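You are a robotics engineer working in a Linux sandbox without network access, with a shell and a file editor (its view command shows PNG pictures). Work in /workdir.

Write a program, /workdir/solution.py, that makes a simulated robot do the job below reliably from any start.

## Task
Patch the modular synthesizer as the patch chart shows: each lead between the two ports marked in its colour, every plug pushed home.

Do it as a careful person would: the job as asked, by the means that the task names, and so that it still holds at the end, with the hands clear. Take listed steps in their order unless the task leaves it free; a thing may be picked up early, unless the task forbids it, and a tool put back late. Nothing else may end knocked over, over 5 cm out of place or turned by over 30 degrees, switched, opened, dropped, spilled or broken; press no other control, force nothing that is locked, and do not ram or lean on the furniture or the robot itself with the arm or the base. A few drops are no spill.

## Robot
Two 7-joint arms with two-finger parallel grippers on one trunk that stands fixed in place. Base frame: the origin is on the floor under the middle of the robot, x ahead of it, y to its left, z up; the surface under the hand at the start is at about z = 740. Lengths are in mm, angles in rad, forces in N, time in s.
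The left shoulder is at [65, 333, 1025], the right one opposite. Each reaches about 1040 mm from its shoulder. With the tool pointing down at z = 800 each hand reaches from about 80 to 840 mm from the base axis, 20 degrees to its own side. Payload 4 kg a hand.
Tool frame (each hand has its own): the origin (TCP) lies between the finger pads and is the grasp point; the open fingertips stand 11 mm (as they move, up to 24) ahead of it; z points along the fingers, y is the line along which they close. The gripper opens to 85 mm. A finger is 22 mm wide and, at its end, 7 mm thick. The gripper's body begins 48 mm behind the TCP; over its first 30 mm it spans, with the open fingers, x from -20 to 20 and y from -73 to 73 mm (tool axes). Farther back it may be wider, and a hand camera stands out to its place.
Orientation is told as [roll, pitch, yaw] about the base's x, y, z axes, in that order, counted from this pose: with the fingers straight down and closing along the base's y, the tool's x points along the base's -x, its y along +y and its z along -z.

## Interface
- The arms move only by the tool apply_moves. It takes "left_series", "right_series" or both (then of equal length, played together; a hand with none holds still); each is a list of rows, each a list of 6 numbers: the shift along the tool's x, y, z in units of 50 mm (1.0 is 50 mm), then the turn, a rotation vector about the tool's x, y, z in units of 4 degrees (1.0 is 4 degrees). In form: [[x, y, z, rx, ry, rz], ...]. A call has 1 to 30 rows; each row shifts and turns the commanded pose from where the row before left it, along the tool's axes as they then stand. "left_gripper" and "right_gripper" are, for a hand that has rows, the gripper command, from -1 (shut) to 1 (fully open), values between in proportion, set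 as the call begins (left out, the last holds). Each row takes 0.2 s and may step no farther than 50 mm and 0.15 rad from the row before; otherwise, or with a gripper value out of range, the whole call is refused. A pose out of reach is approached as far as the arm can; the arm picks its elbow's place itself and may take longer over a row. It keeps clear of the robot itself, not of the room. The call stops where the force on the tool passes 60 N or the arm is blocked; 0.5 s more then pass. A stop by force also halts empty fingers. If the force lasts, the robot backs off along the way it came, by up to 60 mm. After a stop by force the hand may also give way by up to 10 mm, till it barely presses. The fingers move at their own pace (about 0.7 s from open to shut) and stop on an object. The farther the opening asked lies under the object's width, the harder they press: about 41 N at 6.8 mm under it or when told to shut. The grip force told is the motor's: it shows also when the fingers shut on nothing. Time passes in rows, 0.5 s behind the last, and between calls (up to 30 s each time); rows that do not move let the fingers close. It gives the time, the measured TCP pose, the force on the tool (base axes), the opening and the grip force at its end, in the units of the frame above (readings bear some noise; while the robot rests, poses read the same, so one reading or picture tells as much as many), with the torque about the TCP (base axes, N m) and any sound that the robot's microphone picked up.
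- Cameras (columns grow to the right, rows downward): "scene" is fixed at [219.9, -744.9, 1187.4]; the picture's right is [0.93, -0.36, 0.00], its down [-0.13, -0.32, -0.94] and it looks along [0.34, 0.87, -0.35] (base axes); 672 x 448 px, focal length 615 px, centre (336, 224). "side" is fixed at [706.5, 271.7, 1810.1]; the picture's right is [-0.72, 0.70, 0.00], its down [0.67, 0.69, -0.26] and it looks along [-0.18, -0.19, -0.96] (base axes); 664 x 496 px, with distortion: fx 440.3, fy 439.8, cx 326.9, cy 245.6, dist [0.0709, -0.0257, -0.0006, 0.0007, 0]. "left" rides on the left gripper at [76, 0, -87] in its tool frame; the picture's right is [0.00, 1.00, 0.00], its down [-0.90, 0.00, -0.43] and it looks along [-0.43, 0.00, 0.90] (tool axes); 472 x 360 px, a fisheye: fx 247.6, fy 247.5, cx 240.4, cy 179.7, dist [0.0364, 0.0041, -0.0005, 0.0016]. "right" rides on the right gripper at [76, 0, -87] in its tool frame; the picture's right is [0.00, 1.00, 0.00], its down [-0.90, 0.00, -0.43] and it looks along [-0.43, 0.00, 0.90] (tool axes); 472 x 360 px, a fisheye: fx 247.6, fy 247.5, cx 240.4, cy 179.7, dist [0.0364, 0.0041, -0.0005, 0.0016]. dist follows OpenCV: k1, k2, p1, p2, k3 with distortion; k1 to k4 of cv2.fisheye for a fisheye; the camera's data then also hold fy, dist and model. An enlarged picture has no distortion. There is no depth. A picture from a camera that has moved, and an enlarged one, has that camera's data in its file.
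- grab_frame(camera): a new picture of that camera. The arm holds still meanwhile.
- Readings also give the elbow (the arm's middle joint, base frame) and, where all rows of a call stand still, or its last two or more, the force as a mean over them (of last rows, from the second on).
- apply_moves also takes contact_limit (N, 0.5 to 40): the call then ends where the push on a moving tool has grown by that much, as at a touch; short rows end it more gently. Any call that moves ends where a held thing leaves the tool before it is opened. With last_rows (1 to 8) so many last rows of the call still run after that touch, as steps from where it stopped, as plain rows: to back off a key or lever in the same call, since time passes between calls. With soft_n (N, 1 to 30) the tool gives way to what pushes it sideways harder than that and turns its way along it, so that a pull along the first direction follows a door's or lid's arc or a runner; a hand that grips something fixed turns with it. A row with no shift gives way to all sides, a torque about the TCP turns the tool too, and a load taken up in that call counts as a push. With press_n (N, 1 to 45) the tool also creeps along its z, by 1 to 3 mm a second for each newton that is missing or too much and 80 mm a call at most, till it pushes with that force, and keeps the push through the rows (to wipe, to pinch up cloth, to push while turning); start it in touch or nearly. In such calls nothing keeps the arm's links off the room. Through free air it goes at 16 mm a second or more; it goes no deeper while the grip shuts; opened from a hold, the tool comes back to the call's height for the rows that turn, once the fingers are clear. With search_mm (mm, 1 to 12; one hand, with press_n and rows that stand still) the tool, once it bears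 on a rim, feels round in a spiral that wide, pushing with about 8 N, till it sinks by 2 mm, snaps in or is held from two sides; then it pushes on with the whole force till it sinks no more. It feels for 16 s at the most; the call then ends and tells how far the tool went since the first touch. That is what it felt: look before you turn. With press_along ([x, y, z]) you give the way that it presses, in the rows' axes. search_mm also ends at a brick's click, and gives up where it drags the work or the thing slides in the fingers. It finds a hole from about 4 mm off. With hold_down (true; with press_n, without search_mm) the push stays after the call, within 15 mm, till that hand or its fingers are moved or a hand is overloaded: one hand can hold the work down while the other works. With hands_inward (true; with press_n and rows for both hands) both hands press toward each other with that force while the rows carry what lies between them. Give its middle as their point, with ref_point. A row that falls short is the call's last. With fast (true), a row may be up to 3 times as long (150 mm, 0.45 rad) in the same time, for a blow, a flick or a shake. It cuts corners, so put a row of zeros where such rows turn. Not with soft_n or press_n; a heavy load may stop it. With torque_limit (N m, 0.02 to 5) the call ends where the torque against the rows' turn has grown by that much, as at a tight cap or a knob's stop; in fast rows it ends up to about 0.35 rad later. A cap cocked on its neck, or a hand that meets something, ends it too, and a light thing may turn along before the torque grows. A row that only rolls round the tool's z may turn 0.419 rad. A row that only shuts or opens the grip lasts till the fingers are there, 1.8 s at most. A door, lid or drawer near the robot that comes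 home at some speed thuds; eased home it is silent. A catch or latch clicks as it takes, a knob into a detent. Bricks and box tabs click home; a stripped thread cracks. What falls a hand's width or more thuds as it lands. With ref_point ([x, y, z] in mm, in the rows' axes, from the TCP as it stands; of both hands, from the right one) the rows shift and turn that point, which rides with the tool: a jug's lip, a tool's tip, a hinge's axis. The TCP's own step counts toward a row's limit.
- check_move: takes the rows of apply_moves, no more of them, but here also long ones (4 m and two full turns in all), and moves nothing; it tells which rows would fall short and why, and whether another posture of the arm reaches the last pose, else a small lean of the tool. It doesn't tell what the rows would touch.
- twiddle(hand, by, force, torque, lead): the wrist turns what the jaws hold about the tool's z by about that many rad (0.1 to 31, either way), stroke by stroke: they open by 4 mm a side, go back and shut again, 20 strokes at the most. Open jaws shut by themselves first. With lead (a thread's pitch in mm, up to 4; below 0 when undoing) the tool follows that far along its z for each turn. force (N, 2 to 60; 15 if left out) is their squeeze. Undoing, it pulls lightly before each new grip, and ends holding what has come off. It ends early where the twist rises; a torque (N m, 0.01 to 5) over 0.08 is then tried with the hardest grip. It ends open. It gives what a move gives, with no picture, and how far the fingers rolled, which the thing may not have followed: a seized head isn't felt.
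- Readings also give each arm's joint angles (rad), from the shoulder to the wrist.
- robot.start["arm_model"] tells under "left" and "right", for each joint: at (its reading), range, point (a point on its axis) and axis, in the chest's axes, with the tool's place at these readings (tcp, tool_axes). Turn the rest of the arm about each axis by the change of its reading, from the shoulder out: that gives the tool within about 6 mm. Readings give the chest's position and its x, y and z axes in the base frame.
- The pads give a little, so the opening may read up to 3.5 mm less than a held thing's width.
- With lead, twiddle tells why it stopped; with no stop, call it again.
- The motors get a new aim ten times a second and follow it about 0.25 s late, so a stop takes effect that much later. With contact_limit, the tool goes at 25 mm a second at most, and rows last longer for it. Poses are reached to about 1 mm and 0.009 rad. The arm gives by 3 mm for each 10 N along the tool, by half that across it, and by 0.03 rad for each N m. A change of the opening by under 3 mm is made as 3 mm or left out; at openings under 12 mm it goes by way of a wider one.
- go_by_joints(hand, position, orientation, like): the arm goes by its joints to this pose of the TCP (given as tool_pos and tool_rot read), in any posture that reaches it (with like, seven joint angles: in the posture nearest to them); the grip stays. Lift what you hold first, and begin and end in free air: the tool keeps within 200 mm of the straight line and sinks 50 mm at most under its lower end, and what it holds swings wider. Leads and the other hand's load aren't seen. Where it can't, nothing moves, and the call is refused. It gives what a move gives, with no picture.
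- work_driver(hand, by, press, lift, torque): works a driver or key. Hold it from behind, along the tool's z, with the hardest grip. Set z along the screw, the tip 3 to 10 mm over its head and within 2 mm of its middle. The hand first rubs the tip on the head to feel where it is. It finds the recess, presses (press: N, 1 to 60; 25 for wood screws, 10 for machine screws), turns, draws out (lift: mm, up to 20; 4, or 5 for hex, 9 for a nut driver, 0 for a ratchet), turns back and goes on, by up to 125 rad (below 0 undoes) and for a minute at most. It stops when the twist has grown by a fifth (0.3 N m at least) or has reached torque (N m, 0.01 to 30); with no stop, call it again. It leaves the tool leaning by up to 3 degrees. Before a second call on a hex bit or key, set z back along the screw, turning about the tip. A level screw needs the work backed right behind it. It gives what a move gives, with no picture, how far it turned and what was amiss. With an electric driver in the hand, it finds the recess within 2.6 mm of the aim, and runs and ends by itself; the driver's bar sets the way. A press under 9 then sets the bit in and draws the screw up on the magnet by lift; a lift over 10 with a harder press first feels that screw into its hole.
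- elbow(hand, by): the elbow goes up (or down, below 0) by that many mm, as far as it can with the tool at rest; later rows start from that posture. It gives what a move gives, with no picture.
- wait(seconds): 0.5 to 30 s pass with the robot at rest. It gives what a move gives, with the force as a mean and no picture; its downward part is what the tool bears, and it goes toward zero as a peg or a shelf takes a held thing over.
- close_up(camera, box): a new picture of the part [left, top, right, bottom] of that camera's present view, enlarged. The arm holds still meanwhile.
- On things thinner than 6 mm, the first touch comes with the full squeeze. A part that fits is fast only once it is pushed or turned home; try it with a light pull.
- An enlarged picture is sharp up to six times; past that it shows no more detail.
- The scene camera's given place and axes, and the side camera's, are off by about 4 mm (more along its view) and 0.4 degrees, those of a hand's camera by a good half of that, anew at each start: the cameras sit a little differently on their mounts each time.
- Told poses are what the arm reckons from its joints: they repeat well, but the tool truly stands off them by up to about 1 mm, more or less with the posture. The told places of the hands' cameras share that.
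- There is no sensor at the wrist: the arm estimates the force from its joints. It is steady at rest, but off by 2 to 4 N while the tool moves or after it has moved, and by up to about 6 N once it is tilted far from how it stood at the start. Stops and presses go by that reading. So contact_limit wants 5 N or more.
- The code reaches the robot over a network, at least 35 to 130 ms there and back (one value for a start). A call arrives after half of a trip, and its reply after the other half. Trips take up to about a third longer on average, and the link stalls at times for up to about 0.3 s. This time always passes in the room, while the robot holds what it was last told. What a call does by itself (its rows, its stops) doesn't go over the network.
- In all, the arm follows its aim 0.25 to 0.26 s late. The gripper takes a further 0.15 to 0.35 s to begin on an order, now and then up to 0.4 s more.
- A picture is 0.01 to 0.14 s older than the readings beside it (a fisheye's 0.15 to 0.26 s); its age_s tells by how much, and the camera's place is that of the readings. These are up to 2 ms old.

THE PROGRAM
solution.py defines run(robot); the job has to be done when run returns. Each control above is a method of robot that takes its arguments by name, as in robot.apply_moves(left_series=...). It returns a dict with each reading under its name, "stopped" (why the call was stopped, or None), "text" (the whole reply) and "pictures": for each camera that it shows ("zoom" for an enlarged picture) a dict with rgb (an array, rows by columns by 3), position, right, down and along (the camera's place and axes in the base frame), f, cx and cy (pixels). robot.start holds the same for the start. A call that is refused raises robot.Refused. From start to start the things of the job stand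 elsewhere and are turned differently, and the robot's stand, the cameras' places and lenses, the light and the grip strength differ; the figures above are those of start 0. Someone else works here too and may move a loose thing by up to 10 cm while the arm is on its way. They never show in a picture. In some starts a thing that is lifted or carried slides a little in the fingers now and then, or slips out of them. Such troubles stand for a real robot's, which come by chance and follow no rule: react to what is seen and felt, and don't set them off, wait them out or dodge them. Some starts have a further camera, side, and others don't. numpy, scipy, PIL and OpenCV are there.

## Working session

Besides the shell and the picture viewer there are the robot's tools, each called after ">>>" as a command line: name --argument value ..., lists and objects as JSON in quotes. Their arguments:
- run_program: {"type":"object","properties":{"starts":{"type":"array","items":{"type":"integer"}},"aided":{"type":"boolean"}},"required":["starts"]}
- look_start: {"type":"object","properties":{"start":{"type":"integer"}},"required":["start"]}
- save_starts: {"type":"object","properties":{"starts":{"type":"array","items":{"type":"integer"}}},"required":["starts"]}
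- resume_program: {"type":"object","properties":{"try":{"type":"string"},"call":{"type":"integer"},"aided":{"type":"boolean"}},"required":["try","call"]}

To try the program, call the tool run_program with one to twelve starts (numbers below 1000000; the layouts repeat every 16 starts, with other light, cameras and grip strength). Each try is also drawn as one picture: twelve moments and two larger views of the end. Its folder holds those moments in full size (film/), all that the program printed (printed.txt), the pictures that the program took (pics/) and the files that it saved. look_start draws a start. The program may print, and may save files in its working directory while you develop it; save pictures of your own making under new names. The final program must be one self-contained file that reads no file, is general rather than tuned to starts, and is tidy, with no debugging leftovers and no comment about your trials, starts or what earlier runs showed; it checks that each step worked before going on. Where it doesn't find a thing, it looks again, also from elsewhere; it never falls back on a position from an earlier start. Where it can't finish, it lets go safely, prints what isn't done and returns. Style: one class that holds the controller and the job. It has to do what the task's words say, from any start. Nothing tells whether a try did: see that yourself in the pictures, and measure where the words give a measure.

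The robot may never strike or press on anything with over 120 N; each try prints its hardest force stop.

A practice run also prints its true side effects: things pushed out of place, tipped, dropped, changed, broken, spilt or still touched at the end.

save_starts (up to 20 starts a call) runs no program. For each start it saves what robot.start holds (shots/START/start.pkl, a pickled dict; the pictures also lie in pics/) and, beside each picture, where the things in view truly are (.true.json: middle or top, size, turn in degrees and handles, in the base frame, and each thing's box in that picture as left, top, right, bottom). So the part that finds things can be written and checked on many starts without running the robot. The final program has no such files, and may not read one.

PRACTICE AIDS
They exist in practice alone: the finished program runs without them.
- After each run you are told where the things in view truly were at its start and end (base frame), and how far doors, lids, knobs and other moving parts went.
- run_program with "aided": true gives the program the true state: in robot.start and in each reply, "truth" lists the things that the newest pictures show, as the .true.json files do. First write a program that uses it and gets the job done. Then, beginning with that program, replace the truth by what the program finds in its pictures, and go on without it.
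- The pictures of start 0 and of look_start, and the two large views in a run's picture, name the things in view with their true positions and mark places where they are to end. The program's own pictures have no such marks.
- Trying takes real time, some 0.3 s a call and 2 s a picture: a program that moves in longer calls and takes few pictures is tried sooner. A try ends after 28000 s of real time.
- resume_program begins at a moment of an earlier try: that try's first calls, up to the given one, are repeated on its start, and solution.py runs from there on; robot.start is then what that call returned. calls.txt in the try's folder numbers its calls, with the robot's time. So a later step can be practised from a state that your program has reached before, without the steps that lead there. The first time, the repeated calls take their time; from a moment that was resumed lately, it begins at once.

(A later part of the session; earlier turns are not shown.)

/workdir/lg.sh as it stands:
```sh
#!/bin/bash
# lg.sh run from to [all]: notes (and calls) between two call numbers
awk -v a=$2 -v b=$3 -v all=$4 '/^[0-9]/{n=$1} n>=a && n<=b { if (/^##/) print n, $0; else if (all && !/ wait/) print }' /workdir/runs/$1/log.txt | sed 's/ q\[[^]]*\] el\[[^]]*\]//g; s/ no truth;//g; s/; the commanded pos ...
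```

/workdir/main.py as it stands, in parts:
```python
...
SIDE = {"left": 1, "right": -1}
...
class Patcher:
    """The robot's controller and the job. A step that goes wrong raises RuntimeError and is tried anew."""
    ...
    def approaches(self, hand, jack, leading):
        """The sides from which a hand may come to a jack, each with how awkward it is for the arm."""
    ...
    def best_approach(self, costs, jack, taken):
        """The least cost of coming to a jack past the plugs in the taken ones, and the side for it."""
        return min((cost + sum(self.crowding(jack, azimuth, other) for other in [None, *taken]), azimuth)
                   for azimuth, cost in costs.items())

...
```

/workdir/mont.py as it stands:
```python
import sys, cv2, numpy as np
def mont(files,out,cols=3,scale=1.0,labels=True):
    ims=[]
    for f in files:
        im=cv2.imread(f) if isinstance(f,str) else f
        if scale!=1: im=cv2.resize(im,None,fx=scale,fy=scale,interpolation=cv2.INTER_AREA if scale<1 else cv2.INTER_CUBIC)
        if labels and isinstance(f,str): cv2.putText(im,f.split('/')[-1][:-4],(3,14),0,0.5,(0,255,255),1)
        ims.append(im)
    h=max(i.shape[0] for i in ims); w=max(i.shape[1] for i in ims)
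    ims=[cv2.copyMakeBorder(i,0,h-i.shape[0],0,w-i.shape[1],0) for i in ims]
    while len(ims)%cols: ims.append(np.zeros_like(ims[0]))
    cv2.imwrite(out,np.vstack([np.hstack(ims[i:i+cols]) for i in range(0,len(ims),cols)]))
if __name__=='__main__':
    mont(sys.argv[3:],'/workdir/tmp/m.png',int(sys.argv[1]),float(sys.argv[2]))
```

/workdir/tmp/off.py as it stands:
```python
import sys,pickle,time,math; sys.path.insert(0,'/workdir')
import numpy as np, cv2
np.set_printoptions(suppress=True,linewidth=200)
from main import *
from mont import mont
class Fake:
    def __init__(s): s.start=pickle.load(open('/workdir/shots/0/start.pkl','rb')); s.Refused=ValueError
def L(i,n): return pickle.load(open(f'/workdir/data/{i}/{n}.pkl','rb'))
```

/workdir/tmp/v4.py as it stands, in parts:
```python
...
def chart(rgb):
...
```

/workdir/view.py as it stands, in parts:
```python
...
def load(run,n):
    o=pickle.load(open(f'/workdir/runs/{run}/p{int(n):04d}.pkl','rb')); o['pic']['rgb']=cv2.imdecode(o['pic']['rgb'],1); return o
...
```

View /workdir/tmp/m.png

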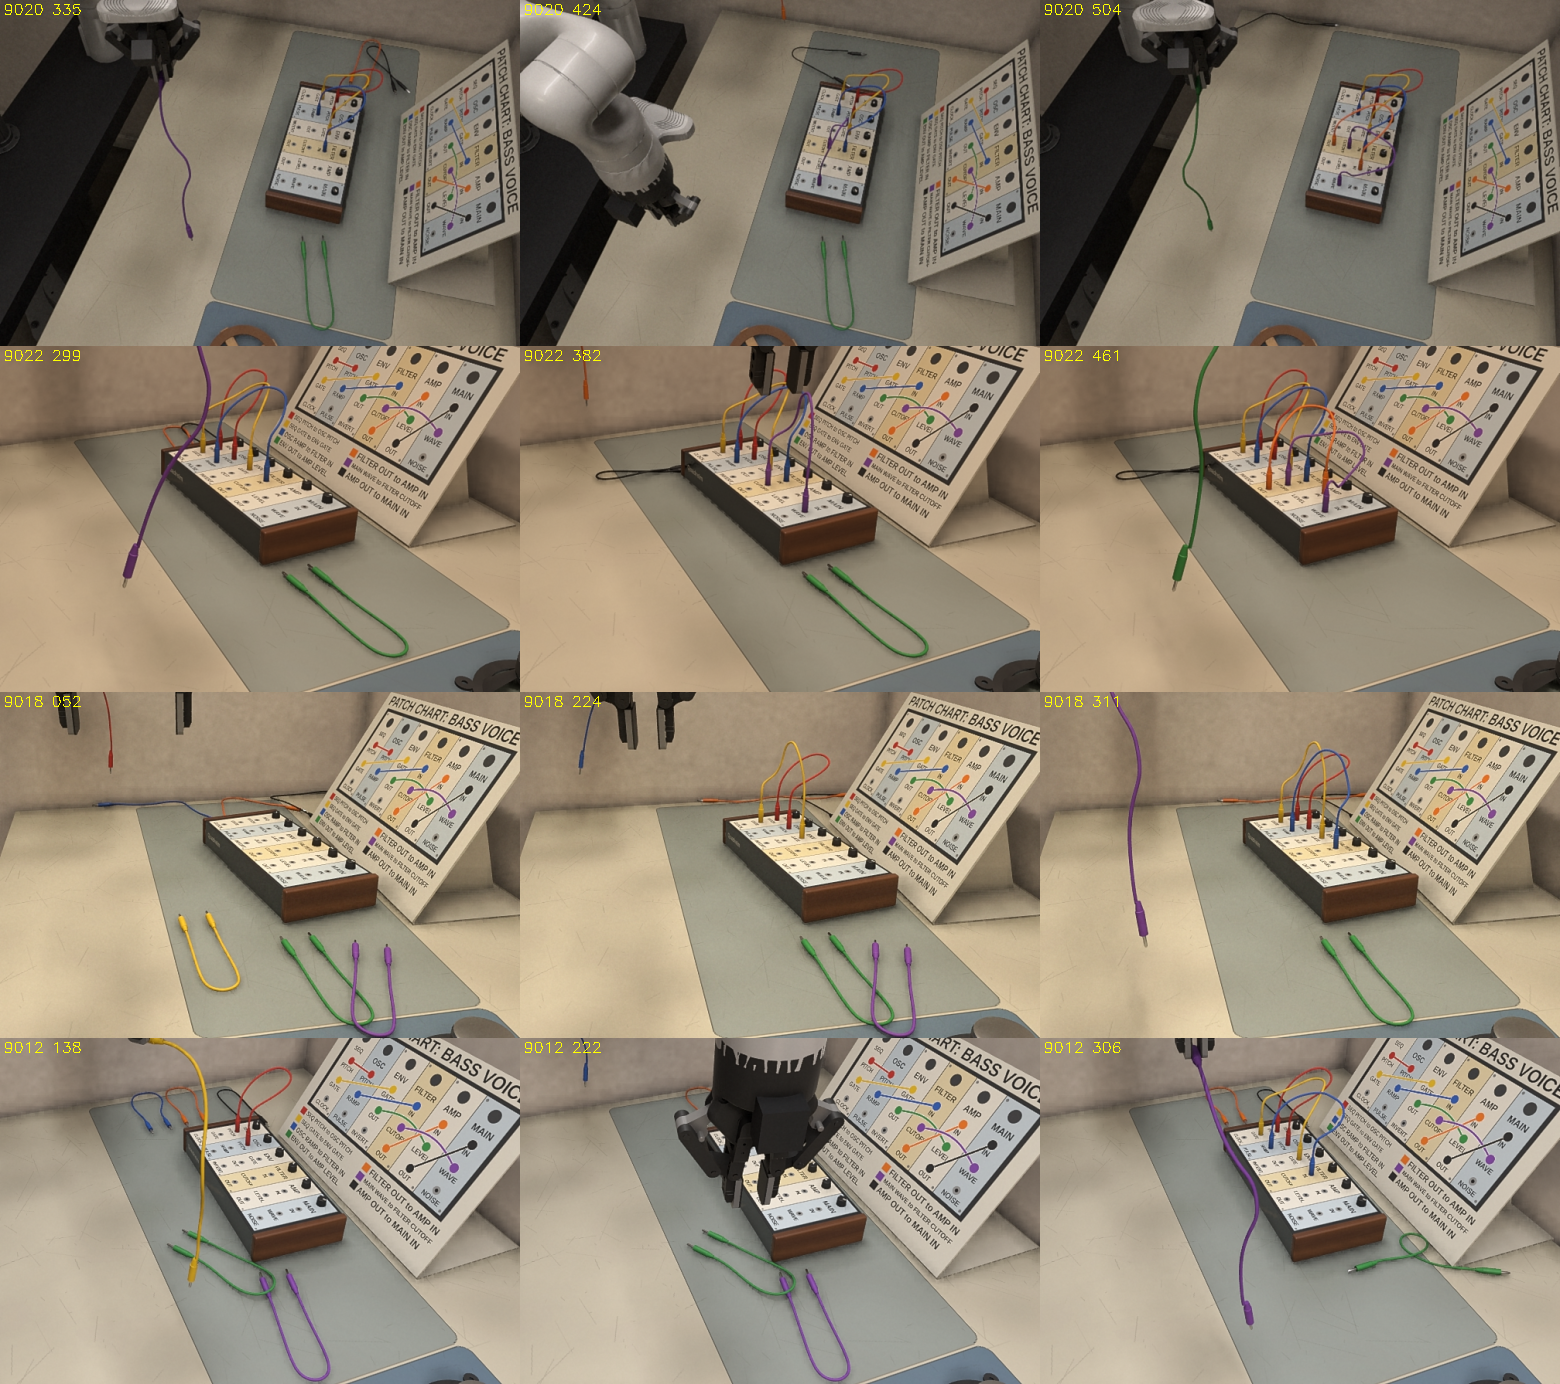

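```bash
cd /workdir && cat > tmp/dist.py <<'EOF'
import glob,re,os,numpy as np,collections
out=collections.defaultdict(list)
for d in sorted(glob.glob('/workdir/runs/0*_start*')):
    if not os.path.exists(d+'/log.txt'): continue
    log=open(d+'/log.txt').read()
    if '## order' not in log or int(os.path.basename(d)[:3])<30: continue
    s=int(d.split('start')[-1]); head,tail=log.split('## order',1); S=collections.defaultdict(list)
    for c,rest in re.findall(r'## lying (\w+) 60 (.*)',head):
        for p in re.findall(r'\[(.*?)\]',rest)[:4]:
            v=np.array(p.split(),float)
            if v[2]>700: S[c].append(v[:2])
    res=[]; seen=set()
    for m in re.finditer(r'## STEP (\w+) .*?\n(.*?)(?=## STEP|\Z)',tail,re.S):
        c,body=m[1],m[2]
        if c in seen: continue
        seen.add(c); g=re.search(r'## grasp .*?behind (\S+) \[(.*?)\]',body)
        if not g: res.append(c+':GONE'); continue
        p=np.array(g[2].split(),float); dd=min([np.linalg.norm(p-q) for q in S[c]],default=-1)
        if float(g[1])==0 and dd>8: res.append(f'{c}:{dd:.0f}')
        elif float(g[1])>0: res.append(f'{c}:cable')
    out[s%16].append(f"{os.path.basename(d)[:3]}/{s}[{len(seen)}] {' '.join(res) or '-'}")
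for k in sorted(out): print(k,' || '.join(out[k]))
EOF
python3 tmp/dist.py
```

```text
0 033/2000[7] red:GONE yellow:GONE blue:GONE purple:GONE orange:GONE green:GONE black:GONE || 034/3008[7] red:GONE yellow:GONE blue:GONE purple:GONE orange:GONE green:GONE black:GONE || 039/6000[7] - || 046/7008[7] -
1 031/129[7] red:GONE yellow:GONE blue:GONE purple:GONE orange:GONE green:GONE black:GONE || 035/4001[7] red:GONE yellow:GONE blue:GONE purple:GONE orange:GONE green:GONE black:GONE || 038/5009[7] - || 046/7009[7] - || 049/8001[7] -
2 031/130[7] red:GONE yellow:GONE blue:GONE purple:GONE orange:GONE green:GONE black:GONE || 035/4002[7] red:GONE yellow:GONE blue:GONE purple:GONE orange:GONE green:GONE black:GONE || 038/5010[7] - || 046/7010[7] -
3 031/131[7] red:GONE yellow:GONE blue:GONE purple:GONE orange:GONE green:GONE black:GONE || 035/4003[7] red:GONE yellow:GONE blue:GONE purple:GONE orange:GONE green:GONE black:GONE || 038/5011[7] - || 046/7011[7] - || 059/9011[7] -
4 031/132[7] red:GONE yellow:GONE blue:GONE purple:GONE orange:GONE green:GONE black:GONE || 035/4004[7] red:GONE yellow:GONE blue:GONE purple:GONE orange:GONE green:GONE black:GONE || 037/4004[7] red:cable yellow:cable blue:cable purple:cable orange:cable green:cable black:cable || 038/5012[7] green:49 || 039/6004[7] green:GONE || 046/7012[7] green:102 || 049/8004[7] green:cable black:9 || 059/9012[7] green:GONE
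5 033/2005[7] red:GONE yellow:GONE blue:GONE purple:GONE orange:GONE green:GONE black:GONE || 034/3013[7] red:GONE yellow:GONE blue:GONE purple:GONE orange:GONE green:GONE black:GONE || 039/6005[7] - || 046/7013[7] -
6 031/134[7] red:GONE yellow:GONE blue:GONE purple:GONE orange:GONE green:GONE black:GONE || 035/4006[5] red:GONE yellow:GONE blue:GONE purple:GONE orange:GONE || 037/4006[6] red:cable yellow:cable blue:cable purple:cable orange:cable green:cable || 038/5014[7] black:72 || 039/6006[7] orange:cable black:GONE || 039/6022[7] orange:cable black:GONE || 046/7014[7] black:cable || 049/8006[7] green:GONE black:GONE || 059/9014[7] black:GONE
7 033/2007[7] red:GONE yellow:GONE blue:GONE purple:GONE orange:GONE green:GONE black:GONE || 034/3015[7] red:GONE yellow:GONE blue:GONE purple:GONE orange:GONE green:GONE black:GONE || 039/6007[7] - || 046/7015[7] -
8 033/2008[7] red:GONE yellow:GONE blue:GONE purple:GONE orange:GONE green:GONE black:GONE || 039/6008[7] - || 046/7000[7] -
9 033/2009[7] red:GONE yellow:GONE blue:GONE purple:GONE orange:GONE green:GONE black:GONE || 034/3017[7] red:GONE yellow:GONE blue:GONE purple:GONE orange:GONE green:GONE black:GONE || 039/6009[7] - || 049/8009[7] - || 059/9017[7] -
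10 030/122[7] red:GONE yellow:GONE blue:GONE purple:GONE orange:GONE green:GONE black:GONE || 033/2010[7] red:GONE yellow:GONE blue:GONE purple:GONE orange:GONE green:GONE black:GONE || 039/6010[7] - || 059/9018[7] blue:22 orange:GONE black:40
11 030/123[7] red:GONE yellow:GONE blue:GONE purple:GONE orange:GONE green:GONE black:GONE || 035/4011[7] red:GONE yellow:GONE blue:GONE purple:GONE orange:GONE green:GONE black:GONE || 038/5019[7] black:9 || 049/8011[7] -
12 030/124[7] red:GONE yellow:GONE blue:GONE purple:GONE orange:GONE green:GONE black:GONE || 033/2012[7] red:GONE yellow:GONE blue:GONE purple:GONE orange:GONE green:GONE black:GONE || 039/6012[7] black:GONE || 046/7004[7] black:GONE || 049/8012[7] black:GONE || 059/9020[7] black:GONE
13 031/141[7] red:GONE yellow:GONE blue:GONE purple:GONE orange:GONE green:GONE black:GONE || 035/4013[7] red:GONE yellow:GONE blue:GONE purple:GONE orange:GONE green:GONE black:GONE || 037/4013[7] red:cable yellow:cable blue:cable purple:cable orange:cable green:GONE black:GONE || 038/5021[7] - || 039/6013[7] - || 046/7005[7] orange:55 black:GONE || 049/8013[7] - || 059/9021[7] black:9
14 030/126[7] red:GONE yellow:GONE blue:GONE purple:GONE orange:GONE green:GONE black:GONE || 031/142[7] red:GONE yellow:GONE blue:GONE purple:GONE orange:GONE green:GONE black:GONE || 033/2014[7] red:GONE yellow:GONE blue:GONE purple:GONE orange:GONE green:GONE black:GONE || 039/6014[7] black:47 || 049/8014[7] black:GONE || 059/9022[7] black:GONE
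15 031/143[7] red:GONE yellow:GONE blue:GONE purple:GONE orange:GONE green:GONE black:GONE || 035/4015[7] red:GONE yellow:GONE blue:GONE purple:GONE orange:GONE green:GONE black:GONE || 037/4015[7] red:cable yellow:cable blue:GONE purple:cable orange:cable green:cable black:GONE || 038/5023[7] - || 046/7007[7] -
```

```bash
cd /workdir/tmp && cat > ordc2.py <<'EOF'
from off import *
import pickle
cache=pickle.load(open('das.pkl','rb'))
for k in (12,14,6,4):
    P=Patcher(Fake()); P.panel,P.card,P.wall,S,chart,order=cache[k]
    sides={jack:P.approaches(hand,jack,hand=='left') for pair in chart.values() for hand,jack in zip(SIDE,pair)}
    for o in ('red yellow blue purple orange green black','red yellow blue purple green orange black','red yellow blue purple orange black green','red yellow blue green purple orange black','red yellow blue orange black purple green','red yellow blue orange purple green black','yellow red blue purple orange green black','red blue yellow purple orange green black'):
        taken=[]; out=[]; tot=0
        for c in o.split():
            for j in chart[c]:
                cost,az=P.best_approach(sides[j],j,taken); taken.append(j); tot+=cost
                if cost>30: out.append(f'{c[:3]}{j} {cost:.0f}@{az}')
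        print(k,o,round(tot),out)
EOF
python3 ordc2.py | cut -c1-230; cd ..; ./lg.sh 059_start9014 555 700 | cut -c1-170 | grep -v "close_up\|grab_frame" | grep "##" | head -70
```

```text
12 red yellow blue purple orange green black 773 ['ora(4, 0) 538@35', 'gre(2, 1) 35@-10', 'gre(4, 1) 35@10', 'bla(5, 0) 161@85']
12 red yellow blue purple green orange black 879 ['ora(4, 0) 710@100', 'bla(5, 0) 161@85']
12 red yellow blue purple orange black green 1640 ['ora(4, 0) 538@35', 'bla(5, 0) 161@85', 'gre(2, 1) 35@-10', 'gre(4, 1) 902@20']
12 red yellow blue green purple orange black 879 ['ora(4, 0) 710@100', 'bla(5, 0) 161@85']
12 red yellow blue orange black purple green 1636 ['pur(3, 1) 671@-40', 'gre(2, 1) 35@-10', 'gre(4, 1) 902@20']
12 red yellow blue orange purple green black 917 ['pur(3, 1) 671@-40', 'gre(2, 1) 35@-10', 'gre(4, 1) 35@10', 'bla(5, 0) 161@85']
12 yellow red blue purple orange green black 1425 ['red(0, 0) 616@-40', 'red(1, 0) 35@10', 'ora(4, 0) 538@35', 'gre(2, 1) 35@-10', 'gre(4, 1) 35@10', 'bla(5, 0) 161@85']
12 red blue yellow purple orange green black 806 ['yel(2, 0) 35@10', 'ora(4, 0) 538@35', 'gre(2, 1) 35@-10', 'gre(4, 1) 35@10', 'bla(5, 0) 161@85']
14 red yellow blue purple orange green black 773 ['ora(4, 0) 538@35', 'gre(2, 1) 35@-10', 'gre(4, 1) 35@10', 'bla(5, 0) 161@85']
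14 red yellow blue purple green orange black 879 ['ora(4, 0) 710@100', 'bla(5, 0) 161@85']
14 red yellow blue purple orange black green 1640 ['ora(4, 0) 538@35', 'bla(5, 0) 161@85', 'gre(2, 1) 35@-10', 'gre(4, 1) 902@20']
14 red yellow blue green purple orange black 879 ['ora(4, 0) 710@100', 'bla(5, 0) 161@85']
14 red yellow blue orange black purple green 1636 ['pur(3, 1) 671@-40', 'gre(2, 1) 35@-10', 'gre(4, 1) 902@20']
14 red yellow blue orange purple green black 917 ['pur(3, 1) 671@-40', 'gre(2, 1) 35@-10', 'gre(4, 1) 35@10', 'bla(5, 0) 161@85']
14 yellow red blue purple orange green black 1425 ['red(0, 0) 616@-40', 'red(1, 0) 35@10', 'ora(4, 0) 538@35', 'gre(2, 1) 35@-10', 'gre(4, 1) 35@10', 'bla(5, 0) 161@85']
14 red blue yellow purple orange green black 806 ['yel(2, 0) 35@10', 'ora(4, 0) 538@35', 'gre(2, 1) 35@-10', 'gre(4, 1) 35@10', 'bla(5, 0) 161@85']
6 red yellow blue purple orange green black 773 ['ora(4, 0) 538@35', 'gre(2, 1) 35@-10', 'gre(4, 1) 35@10', 'bla(5, 0) 161@85']
6 red yellow blue purple green orange black 879 ['ora(4, 0) 710@100', 'bla(5, 0) 161@85']
6 red yellow blue purple orange black green 1640 ['ora(4, 0) 538@35', 'bla(5, 0) 161@85', 'gre(2, 1) 35@-10', 'gre(4, 1) 902@20']
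6 red yellow blue green purple orange black 879 ['ora(4, 0) 710@100', 'bla(5, 0) 161@85']
6 red yellow blue orange black purple green 1636 ['pur(3, 1) 671@-40', 'gre(2, 1) 35@-10', 'gre(4, 1) 902@20']
6 red yellow blue orange purple green black 917 ['pur(3, 1) 671@-40', 'gre(2, 1) 35@-10', 'gre(4, 1) 35@10', 'bla(5, 0) 161@85']
6 yellow red blue purple orange green black 1425 ['red(0, 0) 616@-40', 'red(1, 0) 35@10', 'ora(4, 0) 538@35', 'gre(2, 1) 35@-10', 'gre(4, 1) 35@10', 'bla(5, 0) 161@85']
6 red blue yellow purple orange green black 806 ['yel(2, 0) 35@10', 'ora(4, 0) 538@35', 'gre(2, 1) 35@-10', 'gre(4, 1) 35@10', 'bla(5, 0) 161@85']
4 red yellow blue purple orange green black 773 ['ora(4, 0) 538@35', 'gre(2, 1) 35@-10', 'gre(4, 1) 35@10', 'bla(5, 0) 161@85']
4 red yellow blue purple green orange black 879 ['ora(4, 0) 710@100', 'bla(5, 0) 161@85']
4 red yellow blue purple orange black green 1640 ['ora(4, 0) 538@35', 'bla(5, 0) 161@85', 'gre(2, 1) 35@-10', 'gre(4, 1) 902@20']
4 red yellow blue green purple orange black 879 ['ora(4, 0) 710@100', 'bla(5, 0) 161@85']
4 red yellow blue orange black purple green 1636 ['pur(3, 1) 671@-40', 'gre(2, 1) 35@-10', 'gre(4, 1) 902@20']
4 red yellow blue orange purple green black 917 ['pur(3, 1) 671@-40', 'gre(2, 1) 35@-10', 'gre(4, 1) 35@10', 'bla(5, 0) 161@85']
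4 yellow red blue purple orange green black 1425 ['red(0, 0) 616@-40', 'red(1, 0) 35@10', 'ora(4, 0) 538@35', 'gre(2, 1) 35@-10', 'gre(4, 1) 35@10', 'bla(5, 0) 161@85']
4 red blue yellow purple orange green black 806 ['yel(2, 0) 35@10', 'ora(4, 0) 538@35', 'gre(2, 1) 35@-10', 'gre(4, 1) 35@10', 'bla(5, 0) 161@85']
```

```bash
cd /workdir && sed -n '712,905p' runs/059_start9014/log.txt | grep -v "^[0-9]* close_up\|^[0-9]* grab" | sed 's/ q\[.*el\[/ el[/' | cut -c1-150 | grep "##\|go_by" | head -90
```

```text
545 t1002 go_by |r n0 [529.6 -82.8 956.5] w19.5 F[ 2.  0. -2.] el[ 195. -230. 1411.] 
546 t1004 go_by |r n0 [ 510.7 -124.4  982.6] w19.5 F[ 2.  1. -3.] el[ 203. -263. 1415.] 
547 t1008 go_by |r n0 [ 449.7 -265.1 1070.1] w19.5 F[ 2.  1. -1.] el[ 145. -223. 1423.] 
548 t1017 go_by |l n0 [ 762.7  322.1 1029.4] w19.5 F[-2.  1. -0.] el[ 391.  289. 1281.] 
## TROUBLE the black lead is no longer where it was
## STEP black {'left': None, 'right': None}
550 t1027 go_by |l n0 [ 449.8  320.8 1069.9] w19.5 F[-2.  2.  1.] el[ 160.  237. 1423.] 
551 t1029 go_by |l n0 [ 630.3  371.3 1020.1] w19.5 F[-2. -0. -0.] el[ 330.  279. 1344.] 
## wall 500.0480045042898 395.0 card [920.8  75.5 878.4]
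## lying black 290 0.70 [676.1 470.8 744.1] no truth; 0.45 [601.1 264.7 744.1] no truth;
## lying black 60 0.58 [683.5 470.9 744.1] no truth;
555 t1035 go_by |l n0 [ 683.7  374.7 1030.1] w19.5 F[-2. -0. -0.] el[ 381.  300. 1295.] 
## lying black 100 0.68 [672.2 471.  744.1] no truth;
## grasp c87.5 NO behind 0.0 [672.2 471. ] lean[  0. -20.]
557 t1040 go_by |l n0 [ 750.   370.4 1019.3] w19.5 F[-1.  1.  0.] el[ 392.  304. 1282.] 
559 t1046 go_by |l n0 [ 727.4  375.  1029.5] w19.5 F[-2.  2.  0.] el[ 394.  307. 1279.] MARGIN j7 0.14 
## touch -1.2
## TROUBLE the black lead by the wall was missed
## STEP black {'left': None, 'right': None}
578 t1085 go_by |l n0 [ 449.6  320.1 1070.1] w41.5 F[-2.  1.  0.] el[ 159.  239. 1424.] 
579 t1088 go_by |l n0 [ 630.7  369.8 1019.9] w41.5 F[-1.  2. -1.] el[ 331.  278. 1343.] 
## wall 499.0480045042898 394.0 card [920.8  75.5 878.4]
## lying black 290 0.52 [544.9 494.9 744.1] no truth;
## lying black 60 0.62 [556.5 486.7 744.1] no truth;
582 t1090 go_by |l n0 [ 450.3  318.7 1069.6] w41.5 F[ 0.  1. -0.] el[ 160.  237. 1423.] 
583 t1093 go_by |r n0 [ 630.6 -159.9 1019.8] w19.5 F[ 2.  1. -0.] el[ 317. -183. 1324.] 
## lying black 290 0.50 [ 670.7 -315.7  744.1] no truth; 0.46 [ 593.1 -316.3  744.1] no truth;
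587 t1096 go_by |r n0 [ 449.7 -264.9 1069.8] w19.5 F[ 3.  0. -2.] el[ 143. -225. 1424.] 
588 t1098 go_by |l n0 [ 399.6  129.9 1019.8] w41.5 F[-1.  0.  1.] el[ 101.  176. 1414.] 
## lying black 290 0.48 [316.6 287.6 744.1] no truth;
## lying black 60 0.56 [315.3 288.8 744.1] no truth;
591 t1109 go_by |l n0 [ 315.3  288.2 1029.8] w41.5 F[-1.  0. -1.] el[  29.  182. 1418.] 
## lying black 100 0.47 [236.2 214.9 744.1] no truth;
## grasp c3.9 behind 0.0 [236.2 214.9] lean[ 8. -6.]
593 t1112 go_by |l n0 [ 237.9  211.7 1030.4] w41.5 F[-1.  0. -0.] el[ -71.  218. 1409.] 
## TROUBLE the black lead is no longer where it was
## STEP black {'left': None, 'right': None}
597 t1126 go_by |l n0 [ 450.   319.4 1070.1] w17.5 F[-0. -0. -0.] el[ 160.  237. 1423.] 
598 t1129 go_by |l n0 [ 630.9  369.5 1019.7] w17.5 F[-1.  0.  0.] el[ 331.  277. 1343.] 
## wall 499.0480045042898 394.0 card [920.8  75.5 878.4]
600 t1131 go_by |l n0 [ 450.1  318.7 1070.4] w17.5 F[-1.  1.  0.] el[ 159.  237. 1423.] 
601 t1134 go_by |r n0 [ 630.4 -160.2 1018.7] w19.5 F[ 3. -0. -2.] el[ 317. -184. 1324.] 
## lying black 290 0.52 [ 671.  -312.8  744.1] no truth; 0.48 [ 593.3 -314.5  744.1] no truth;
605 t1137 go_by |r n0 [ 449.8 -265.3 1069.6] w19.5 F[ 1.  1. -2.] el[ 144. -226. 1424.] 
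606 t1140 go_by |l n0 [ 400.   129.6 1019.9] w17.5 F[-0.  1. -0.] el[ 102.  179. 1415.] 
## lying black 290 0.55 [434.3 282.6 744.1] no truth; 0.53 [361.9 283.  744.1] no truth;
610 t1143 go_by |l n0 [ 450.   318.8 1070.4] w17.5 F[-1.  0.  2.] el[ 161.  238. 1423.] 
611 t1145 go_by |r n0 [ 399.6 -120.5 1019.8] w19.5 F[ 3. -1. -1.] el[ 102. -176. 1414.] 
## lying black 290 0.45 [ 439.5 -274.1  744.1] no truth;
614 t1147 go_by |r n0 [ 449.4 -265.3 1069.6] w19.5 F[ 2.  2. -1.] el[ 145. -224. 1423.] 
615 t1156 go_by |l n0 [ 730.7  353.8 1019.5] w17.5 F[-1.  2. -0.] el[ 392.  303. 1282.] 
## lying black 290 0.74 [786.4 481.9 744.1] no truth; 0.74 [458.  470.5 744.1] no truth;
## lying black 60 0.79 [786.2 481.3 744.1] no truth;
## lying black 60 0.93 [457.7 470.2 744.1] no truth;
619 t1170 go_by |l n0 [ 457.5  374.1 1030.4] w17.5 F[-1.  0. -1.] el[ 187.  229. 1413.] 
## lying black 100 0.64 [462.3 470.6 744.1] no truth;
## grasp c90.5 NO behind 0.0 [462.3 470.6] lean[-23. -18.]
621 t1176 go_by |l n0 [ 542.4  369.2 1020. ] w17.5 F[-1.  1. -0.] el[ 257.  253. 1389.] 
623 t1181 go_by |l n0 [ 516.5  373.9 1029.9] w17.5 F[-1.  2. -0.] el[ 237.  242. 1396.] 
## touch -0.9
## TROUBLE the black lead by the wall was missed
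## STEP black {'left': None, 'right': None}
642 t1218 go_by |l n0 [ 450.4  319.2 1070. ] w41.5 F[-1.  0. -1.] el[ 161.  238. 1423.] 
643 t1221 go_by |l n0 [ 630.6  369.7 1019.9] w41.5 F[-2.  0.  0.] el[ 330.  277. 1343.] 
## wall 499.0480045042898 394.0 card [920.8  75.5 878.4]
## lying black 290 0.68 [395.8 465.  744.1] no truth; 0.45 [715.2 490.4 744.1] no truth;
## lying black 60 0.83 [392.4 466.3 744.1] no truth;
## lying black 60 0.49 [712.6 490.  744.1] no truth;
647 t1225 go_by |l n0 [ 392.   374.3 1030. ] w41.5 F[-0.  0. -1.] el[ 139.  204. 1419.] 
## lying black 100 0.77 [390.6 465.9 744.1] no truth;
## grasp c66.7 behind 100.0 [487.2 460.8] lean[23. -9.]
649 t1242 go_by |l n0 [ 481.3  374.3 1030. ] w41.5 F[-1.  1. -0.] el[ 202.  251. 1413.] MARGIN j7 0.07 
## touch 0.0
## TROUBLE the black lead on the table was missed
## STEP black {'left': None, 'right': None}
660 t1272 go_by |l n0 [ 450.   318.8 1070.6] w17.5 F[-1.  1.  0.] el[ 161.  237. 1423.] 
661 t1275 go_by |l n0 [ 630.9  369.7 1019.3] w17.5 F[-1.  0. -1.] el[ 331.  278. 1343.] 
## wall 498.0480045042898 393.0 card [920.8  75.5 878.4]
## lying black 290 0.51 [711.1 492.  744.1] no truth; 0.47 [389.7 488.8 744.1] no truth;
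## lying black 60 0.43 [709.7 492.5 744.1] no truth;
## lying black 60 0.62 [386.9 490.3 744.1] no truth;
665 t1279 go_by |l n0 [ 386.6  373.6 1030.4] w17.5 F[-1.  1.  0.] el[ 136.  201. 1418.] 
## lying black 100 0.47 [394.4 488.2 744.1] no truth;
## grasp c149.3 NO behind 55.0 [446.  469.8] lean[-23. -16.]
667 t1284 go_by |l n0 [ 469.6  368.1 1019.8] w17.5 F[-2.  1.  0.] el[ 199.  231. 1410.] 
669 t1289 go_by |l n0 [ 445.3  372.7 1030. ] w17.5 F[ 0.  0. -1.] el[ 177.  227. 1416.] 
## touch -1.1
687 t1326 go_by |l n0 [ 419.7  318.1 1139.9] w3.2 F[ 0.  2. -1.] el[ 131.  198. 1418.] 
## STEP black {'left': 'across', 'right': None}
689 t1328 go_by |l n0 [ 400.1   29.7 1139.8] w2.8 F[-0.  0. -1.] el[ 121.  169. 1409.] 
```

```bash
cd /workdir && sed -n '594,800p' runs/059_start9012/log.txt | grep -v "^[0-9]* close_up\|^[0-9]* grab" | sed 's/ q\[.*el\[/ el[/' | cut -c1-170 | grep "##" | head -70
```

```text
## TROUBLE the green lead is no longer where it was
## STEP green {'left': None, 'right': None}
## wall 499.4983057785555 409.0 card [870.5  36.9 880.4]
## lying green 290 0.75 [686.6 -85.2 744.4] no truth; 0.60 [ 823.1 -152.3  744.4] no truth;
## lying green 60 0.94 [686.4 -86.8 744.4] no truth;
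## lying green 60 0.94 [ 824.2 -154.8  744.4] no truth;
## lying green 100 0.85 [686.  -87.3 744.4] no truth;
## grasp c72.5 NO behind 170.0 [785.9 -21.7] lean[-16.  -0.]
## TROUBLE the green lead lay out of the fingers' reach
## STEP green {'left': None, 'right': None}
## wall 498.4983057785555 408.0 card [870.5  36.9 880.4]
## lying green 290 0.75 [687.2 -84.1 744.4] no truth; 0.61 [ 824.  -152.1  744.4] no truth;
## lying green 60 0.94 [686.2 -87.  744.4] no truth;
## lying green 60 0.94 [ 824.7 -154.9  744.4] no truth;
## lying green 100 0.85 [685.6 -86.5 744.4] no truth;
## grasp c78.5 behind 170.0 [785.3 -20.3] lean[16.  0.]
## touch 0.2
## touch 2.9
## STEP green {'left': None, 'right': None}
## wall 498.4983057785555 408.0 card [870.5  36.9 880.4]
## lying green 290 0.72 [ 576.7 -176.5  744.4] no truth; 0.49 [ 406.7 -227.2  744.4] no truth;
## lying green 60 0.91 [ 577.6 -178.1  744.4] no truth;
## lying green 60 0.90 [ 405.7 -229.2  744.4] no truth;
## lying green 100 0.81 [ 404.2 -228.6  744.4] no truth;
## grasp c1.1 behind 0.0 [ 404.2 -228.6] lean[ 0. -0.]
## lying green 20 0.88 [ 404.  -228.6  744.4] no truth;
## grasp c9.5 behind 0.0 [ 404.  -228.6] lean[0. 0.]
## touch 0.4
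## aside green room 250 None
## STEP green {'left': None, 'right': 'across'}
## dangling [400.5  -6.6 870.4] lean [-9.4 -5.2] 0.83 no truth
## STEP green {'left': 'upright', 'right': 'across'}
## STEP green {'left': 'upright', 'right': None}
## dangling [380.2  11.  877.4] lean [ 5.5 -1.9] 0.87 no truth
## STEP green {'left': 'upright', 'right': 'upright'}
## register left (2, 1) 2.9 [651.8 115.9 788.4] [ 0.2 -0.1]
## azimuth -10
## ahead green 0.25
## press 30 search True off [-0.1 -0.4 -1.3]
## standing (2, 1) green 0.7 -1.0 0.97
## STEP green {'left': None, 'right': 'upright'}
## register right (4, 1) 2.5 [651.8  18.2 789.5] [-0.1  0.2]
## azimuth 10
## ahead green 8.25
## press 30 search False off [-6.2 -0.2 -8.2]
## press 22 rock False off [-6.7 -0.  -9.2]
## press 30 rock False off [-5.8 -0.  -9.3]
## TROUBLE the green plug did not go home
## STEP green {'left': None, 'right': 'upright'}
## register right (4, 1) 1.5 [650.7  19.3 789.8] [-0.1  0.3]
## azimuth 10
## ahead green 4.75
## press 30 search False off [-3.3 -0.8 -7. ]
## press 22 rock False off [-3.4 -0.6 -7.3]
## press 30 rock False off [-2.7 -0.3 -7.5]
## TROUBLE the green plug did not go home
## STEP green {'left': None, 'right': 'askew'}
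## register left (2, 1) 2.3 [650.8 116.  788.2] [ 0.2 -0.1]
## azimuth -10
```

```bash
cd /workdir && for d in runs/0[23]*_start*; do s=${d##*start}; k=$((s%16)); if [ $k = 10 -o $k = 13 -o $k = 14 -o $k = 12 -o $k = 4 ]; then [ -f $d/log.txt ] && echo "L$k $(basename $d): $(grep -c STEP $d/log.txt) steps; $(grep 'TROUBLE.*\(no longer\|not found\)' $d/log.txt | cut -c12-40 | tr '\n' ';')"; fi; done | sort | cut -c1-160; ./lg.sh 059_start9018 42 53 all | cut -c1-200
```

```text
L10 030_start122: 47 steps; the orange lead is no longer ;the black lead is no longer w;
L10 033_start2010: 46 steps; the blue lead is no longer wh;the black lead is no longer w;
L10 039_start6010: 42 steps; 
L12 023_start60: 43 steps; the black lead is no longer w;
L12 026_start76: 93 steps; the blue lead is no longer wh;the orange lead is no longer ;
L12 027_start108: 0 steps; 
L12 027_start76: 0 steps; 
L12 027_start92: 0 steps; 
L12 030_start124: 44 steps; 
L12 033_start2012: 42 steps; 
L12 039_start6012: 48 steps; the black lead is no longer w;the black lead is no longer w;the black lead is no longer w;
L13 031_start141: 42 steps; 
L13 035_start4013: 52 steps; the orange lead is no longer ;the black lead is no longer w;
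L13 037_start4013: 52 steps; the green lead is no longer w;the green lead was not found ;the green lead was not found ;the green lead was not found ;the green l
L13 038_start5021: 42 steps; 
L13 039_start6013: 42 steps; 
L14 027_start78: 0 steps; 
L14 030_start126: 47 steps; the black lead is no longer w;the black lead is no longer w;the black lead is no longer w;the black lead is no longer w;the black le
L14 031_start142: 42 steps; 
L14 033_start2014: 42 steps; 
L14 039_start6014: 42 steps; 
L4 023_start52: 48 steps; the purple lead is no longer ;the green lead is no longer w;
L4 026_start68: 99 steps; the blue lead is no longer wh;the blue lead is no longer wh;the blue lead is no longer wh;the blue lead is no longer wh;the blue lead 
L4 031_start132: 43 steps; 
L4 035_start4004: 47 steps; 
L4 037_start4004: 46 steps; 
L4 038_start5012: 42 steps; 
L4 039_start6004: 47 steps; the green lead is no longer w;
42 t89 apply |l n17 [506.7 317.  763.5] w18.5 F[0. 0. 2.] stopped in row 9 (left hand): the force on the tool changed by as much as was asked; the com
43 t90 apply |l n11 [506.6 316.9 763.5] w18.5 F[ 1. -1.  3.] stopped in row 4 (left hand): the force on the tool changed by as much as was asked; the 
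44 t91 apply |l n2 [506.9 317.2 765.3] w18.5 F[ 0. -0.  0.] 
44 touch -0.3
45 t93 apply |l n1 [506.9 317.2 765.2] w8.8 F[ 0. -0.  0.] 
45 aside red room 42 [-119.1   14.4]
46 t94 apply |l n4 [506.3 317.  780.5] w8.8 F[ 0.  0. -0.] 
47 t98 apply |l n17 [388.2 332.1 780.9] w8.8 F[-1.  0.  0.] 
48 t100 apply |l n6 [387.7 331.4 825. ] w8.8 F[ 0. -0. -0.] 
49 t106 apply |l n30 [ 388.2  331.6 1159.6] w8.8 F[-0.  0.  1.] 
50 t107 apply |l n2 [ 388.3  331.7 1165.6] w8.8 F[ 0.  1. -1.] 
51 t109 go_by |l n0 [ 420.2  317.2 1165.5] w8.8 F[-0.  0.  1.] 
52 grab_frame 'scene'}
53 close_up 'scene'
53 STEP red {'across', -}
```

```bash
cd /workdir && sed -n '746,830p' runs/059_start9020/log.txt | grep -v "^[0-9]* close_up\|^[0-9]* grab" | sed 's/ q\[.*el\[/ el[/' | cut -c1-130 | head -40; sed -n '726,752p' runs/059_start9014/log.txt | sed 's/ q\[.*el\[/ el[/' | cut -c1-130; sed -n '816,838p' runs/059_start9014/log.txt | sed 's/ q\[.*el\[/ el[/' | cut -c1-130
```

```text
## TROUBLE the black lead is no longer where it was
## STEP black {'left': None, 'right': None}
581 t1080 go_by |l n0 [ 449.5  367.4 1069.6] w19.6 F[1. 0. 1.] el[ 179.  250. 1420.] 
582 t1082 go_by |l n0 [ 604.4  418.2 1019.5] w19.6 F[-2. -0.  1.] el[ 318.  289. 1355.] 
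## wall 547.5700794412724 415.0 card [888.4  80.4 879.2]
## lying black 290 0.63 [498.1 535.8 744.5] no truth; 0.47 [582.6 293.8 744.5] no truth;
## lying black 60 0.70 [497.5 536.2 744.5] no truth;
586 t1088 go_by |l n0 [ 497.5  422.6 1030.3] w19.6 F[ 0. -0. -0.] el[ 231.  268. 1404.] 
## lying black 100 0.46 [490.3 535.9 744.5] no truth;
## grasp c84.4 NO behind 210.0 [301.9 514.7] lean[-16.  10.]
588 t1093 go_by |l n0 [ 410.2  417.5 1020.4] w19.6 F[-1. -1.  0.] el[ 169.  239. 1421.] 
590 t1099 go_by |l n0 [ 426.2  422.7 1030.1] w19.6 F[-2. -0.  0.] el[ 177.  250. 1421.] 
591 t1100 apply |l n7 [425.6 477.8 849.9] w0.0 F[-0. -2.  1.] el[ 284.   80. 1278.] 
592 t1102 apply |l n7 [426.2 506.6 789.9] w0.0 F[-1. -2.  1.] el[ 339.  113. 1253.] 
593 t1107 apply |l n23 [425.7 531.6 788.8] w0.0 F[ 0. -2.  1.] el[ 353.  139. 1259.] stopped in row 20 (left hand): the force on t
594 t1108 apply |l n7 [425.7 531.6 788.9] w0.0 F[ 0. -3.  2.] el[ 353.  140. 1260.] stopped in row 4 (left hand): the force on the
595 t1109 apply |l n2 [426.6 530.3 789. ] w0.0 F[-0. -1.  1.] el[ 352.  137. 1258.] 
596 t1111 apply |l n4 [426.6 530.2 772.8] w0.0 F[ 0. -2.  2.] el[ 362.  141. 1249.] 
597 t1114 apply |l n17 [426.3 530.3 761.3] w0.0 F[-1. -1.  2.] el[ 368.  144. 1243.] stopped in row 11 (left hand): the force on t
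598 t1115 apply |l n9 [426.4 529.8 761.3] w0.0 F[ 0. -2.  3.] el[ 368.  142. 1241.] stopped in row 3 (left hand): the force on the
599 t1116 apply |l n2 [426.5 529.8 762.3] w0.0 F[-1. -1.  1.] el[ 367.  142. 1242.] 
## touch -2.4
600 t1118 apply |l n11 [426.3 485.  763.3] w0.0 F[0. 0. 3.] el[ 341.   95. 1232.] 
601 t1120 apply |l n7 [426.5 464.7 763.7] w0.0 F[0. 0. 0.] el[ 340.  322. 1339.] 
602 t1122 apply |l n2 [426.2 464.2 761.4] w42.5 F[-0. -1.  3.] el[ 340.  324. 1339.] 
603 t1123 apply |l n1 [426.1 464.4 761.4] w42.5 F[-0. -1.  2.] el[ 340.  324. 1339.] 
604 t1124 apply |l n4 [426.5 436.8 761.6] w42.5 F[-1. -0.  1.] el[ 336.  304. 1341.] 
605 t1126 apply |l n1 [426.2 436.9 763.3] w0.0 F[-1.  0.  5.] el[ 335.  302. 1342.] 
606 t1127 apply |l n1 [426.1 436.8 763.4] w42.8 F[-2. -1.  1.] el[ 335.  302. 1342.] 
## TROUBLE the black lead by the wall was missed
## STEP black {'left': None, 'right': None}
607 t1129 apply |l n5 [426.  427.2 827.8] w42.8 F[-2. -1. -0.] el[ 286.  277. 1376.] 
608 t1132 apply |l n12 [ 425.2  423.6 1030.8] w42.8 F[-0. -1. -2.] el[ 159.  287. 1432.] MARGIN j5 0.12 
609 t1138 go_by |l n0 [ 450.5  367.4 1069.5] w42.8 F[-1.  0.  1.] el[ 181.  250. 1420.] 
610 t1140 go_by |l n0 [ 604.3  418.  1019.4] w42.8 F[-1. -1.  1.] el[ 318.  289. 1355.] 
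## wall 547.5700794412724 415.0 card [888.4  80.4 879.2]
## lying black 290 0.73 [376.2 413.7 744.5] no truth; 0.46 [581.1 293.7 744.5] no truth;
## lying black 60 0.75 [374.6 415.1 744.5] no truth;
614 t1142 go_by |l n0 [ 449.4  367.2 1070.7] w42.8 F[ 0. -1. -0.] el[ 178.  253. 1422.] 
615 t1145 go_by |r n0 [ 604.5 -132.2 1019.8] w20.0 F[-0.  0. -0.] el[ 293. -168. 1335.] 
554 close_up {'camera': 'left', 'box': [197, 0, 324, 110]}
555 t1035 go_by |l n0 [ 683.7  374.7 1030.1] w19.5 F[-2. -0. -0.] el[ 381.  300. 1295.] 
556 close_up {'camera': 'left', 'box': [78, 14, 279, 212]}
## lying black 100 0.68 [672.2 471.  744.1] no truth;
## grasp c87.5 NO behind 0.0 [672.2 471. ] lean[  0. -20.]
557 t1040 go_by |l n0 [ 750.   370.4 1019.3] w19.5 F[-1.  1.  0.] el[ 392.  304. 1282.] 
558 close_up {'camera': 'left', 'box': [194, 130, 347, 228]}
559 t1046 go_by |l n0 [ 727.4  375.  1029.5] w19.5 F[-2.  2.  0.] el[ 394.  307. 1279.] MARGIN j7 0.14 
560 t1048 apply |l n7 [727.  430.3 850.5] w0.0 F[-3.  1. -0.] el[ 430.  151. 1118.] 
561 t1050 apply |l n7 [727.3 460.2 789.1] w0.0 F[-2.  0. -0.] el[ 441.  160. 1084.] 
562 t1054 apply |l n23 [727.3 481.2 789. ] w0.0 F[-2.  1.  1.] el[ 446.  172. 1085.] stopped in row 19 (left hand): the force on t
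563 t1056 apply |l n9 [727.3 481.1 788.8] w0.0 F[-3. -1.  1.] el[ 445.  170. 1083.] stopped in row 4 (left hand): the force on the
564 t1056 apply |l n2 [727.9 479.  788.8] w0.0 F[-2.  2.  0.] el[ 445.  169. 1083.] 
565 t1058 apply |l n4 [727.2 479.5 772.3] w0.0 F[-2.  1.  0.] el[ 446.  168. 1073.] 
566 t1061 apply |l n17 [727.4 479.  762.1] w0.0 F[-3.  1.  1.] el[ 446.  168. 1066.] stopped in row 12 (left hand): the force on t
567 t1062 apply |l n10 [727.2 478.8 762.1] w0.0 F[-3.  1.  1.] el[ 446.  168. 1066.] stopped in row 5 (left hand): the force on th
568 t1063 apply |l n2 [727.4 479.  762.9] w0.0 F[-2.  0.  1.] el[ 446.  168. 1066.] 
## touch -1.2
569 t1066 apply |l n11 [727.2 434.2 763.7] w0.0 F[-1.  2.  1.] el[ 437.  147. 1063.] MARGIN j7 0.15 
570 t1068 apply |l n7 [727.6 414.3 763.6] w0.0 F[-2.  2.  2.] el[ 460.  263. 1137.] 
571 t1070 apply |l n2 [727.3 414.5 762.1] w41.5 F[-0.  2. -1.] el[ 460.  263. 1137.] 
572 t1070 apply |l n1 [727.5 413.7 761.8] w41.5 F[-1.  1. -1.] el[ 460.  263. 1137.] 
573 t1072 apply |l n4 [728.2 386.6 765. ] w42.0 F[-2.  1.  5.] el[ 455.  243. 1140.] 
574 t1073 apply |l n1 [728.6 388.6 766.4] w0.0 F[-0.  3.  5.] el[ 455.  243. 1142.] 
575 t1076 apply |l n1 [728.4 388.7 766.6] w41.5 F[-1. -1.  1.] el[ 455.  243. 1142.] 
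## TROUBLE the black lead by the wall was missed
## STEP black {'left': None, 'right': None}
## grasp c90.5 NO behind 0.0 [462.3 470.6] lean[-23. -18.]
621 t1176 go_by |l n0 [ 542.4  369.2 1020. ] w17.5 F[-1.  1. -0.] el[ 257.  253. 1389.] 
622 close_up {'camera': 'left', 'box': [163, 134, 316, 222]}
623 t1181 go_by |l n0 [ 516.5  373.9 1029.9] w17.5 F[-1.  2. -0.] el[ 237.  242. 1396.] 
624 t1183 apply |l n7 [517.  429.7 850.3] w0.0 F[-3.  1. -1.] el[ 307.   40. 1203.] 
625 t1185 apply |l n7 [517.1 459.1 788.8] w0.0 F[-4.  1. -1.] el[ 343.   58. 1177.] 
626 t1190 apply |l n23 [516.5 481.2 788.6] w0.0 F[-2.  1.  0.] el[ 355.   73. 1180.] stopped in row 20 (left hand): the force on t
627 t1191 apply |l n9 [516.4 481.2 788.7] w0.0 F[-3.  0.  0.] el[ 355.   72. 1180.] stopped in row 4 (left hand): the force on the
628 t1192 apply |l n2 [517.1 480.1 788.6] w0.0 F[-2.  2.  1.] el[ 353.   69. 1176.] 
629 t1194 apply |l n4 [516.6 480.  771.5] w0.0 F[-2.  1.  0.] el[ 358.   69. 1165.] 
630 t1196 apply |l n17 [516.5 479.2 762.4] w0.0 F[-2.  1.  2.] el[ 361.   68. 1159.] stopped in row 9 (left hand): the force on th
631 t1197 apply |l n11 [516.4 479.  762.4] w0.0 F[-2.  0.  2.] el[ 361.   68. 1158.] stopped in row 4 (left hand): the force on th
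632 t1198 apply |l n2 [516.4 479.1 763.2] w0.0 F[-2.  2.  1.] el[ 360.   68. 1159.] 
## touch -0.9
633 t1201 apply |l n11 [516.8 434.7 763.8] w0.0 F[-1.  0.  0.] el[ 336.   38. 1149.] 
634 t1203 apply |l n7 [517.5 415.  764. ] w0.0 F[-1.  2. -1.] el[ 380.  214. 1273.] 
635 t1204 apply |l n2 [517.  414.9 762.2] w41.5 F[-2.  1.  2.] el[ 381.  213. 1270.] 
636 t1205 apply |l n1 [517.2 414.5 762.2] w41.5 F[-2.  1.  2.] el[ 381.  213. 1270.] 
637 t1206 apply |l n4 [517.  386.8 764.7] w42.0 F[-3.  2.  6.] el[ 370.  191. 1273.] 
638 t1208 apply |l n1 [518.6 389.6 766.5] w0.0 F[-0.  5.  9.] el[ 370.  193. 1275.] 
639 t1210 apply |l n1 [518.5 389.3 766.3] w41.5 F[-2.  1.  0.] el[ 369.  193. 1275.] 
## TROUBLE the black lead by the wall was missed
## STEP black {'left': None, 'right': None}
```

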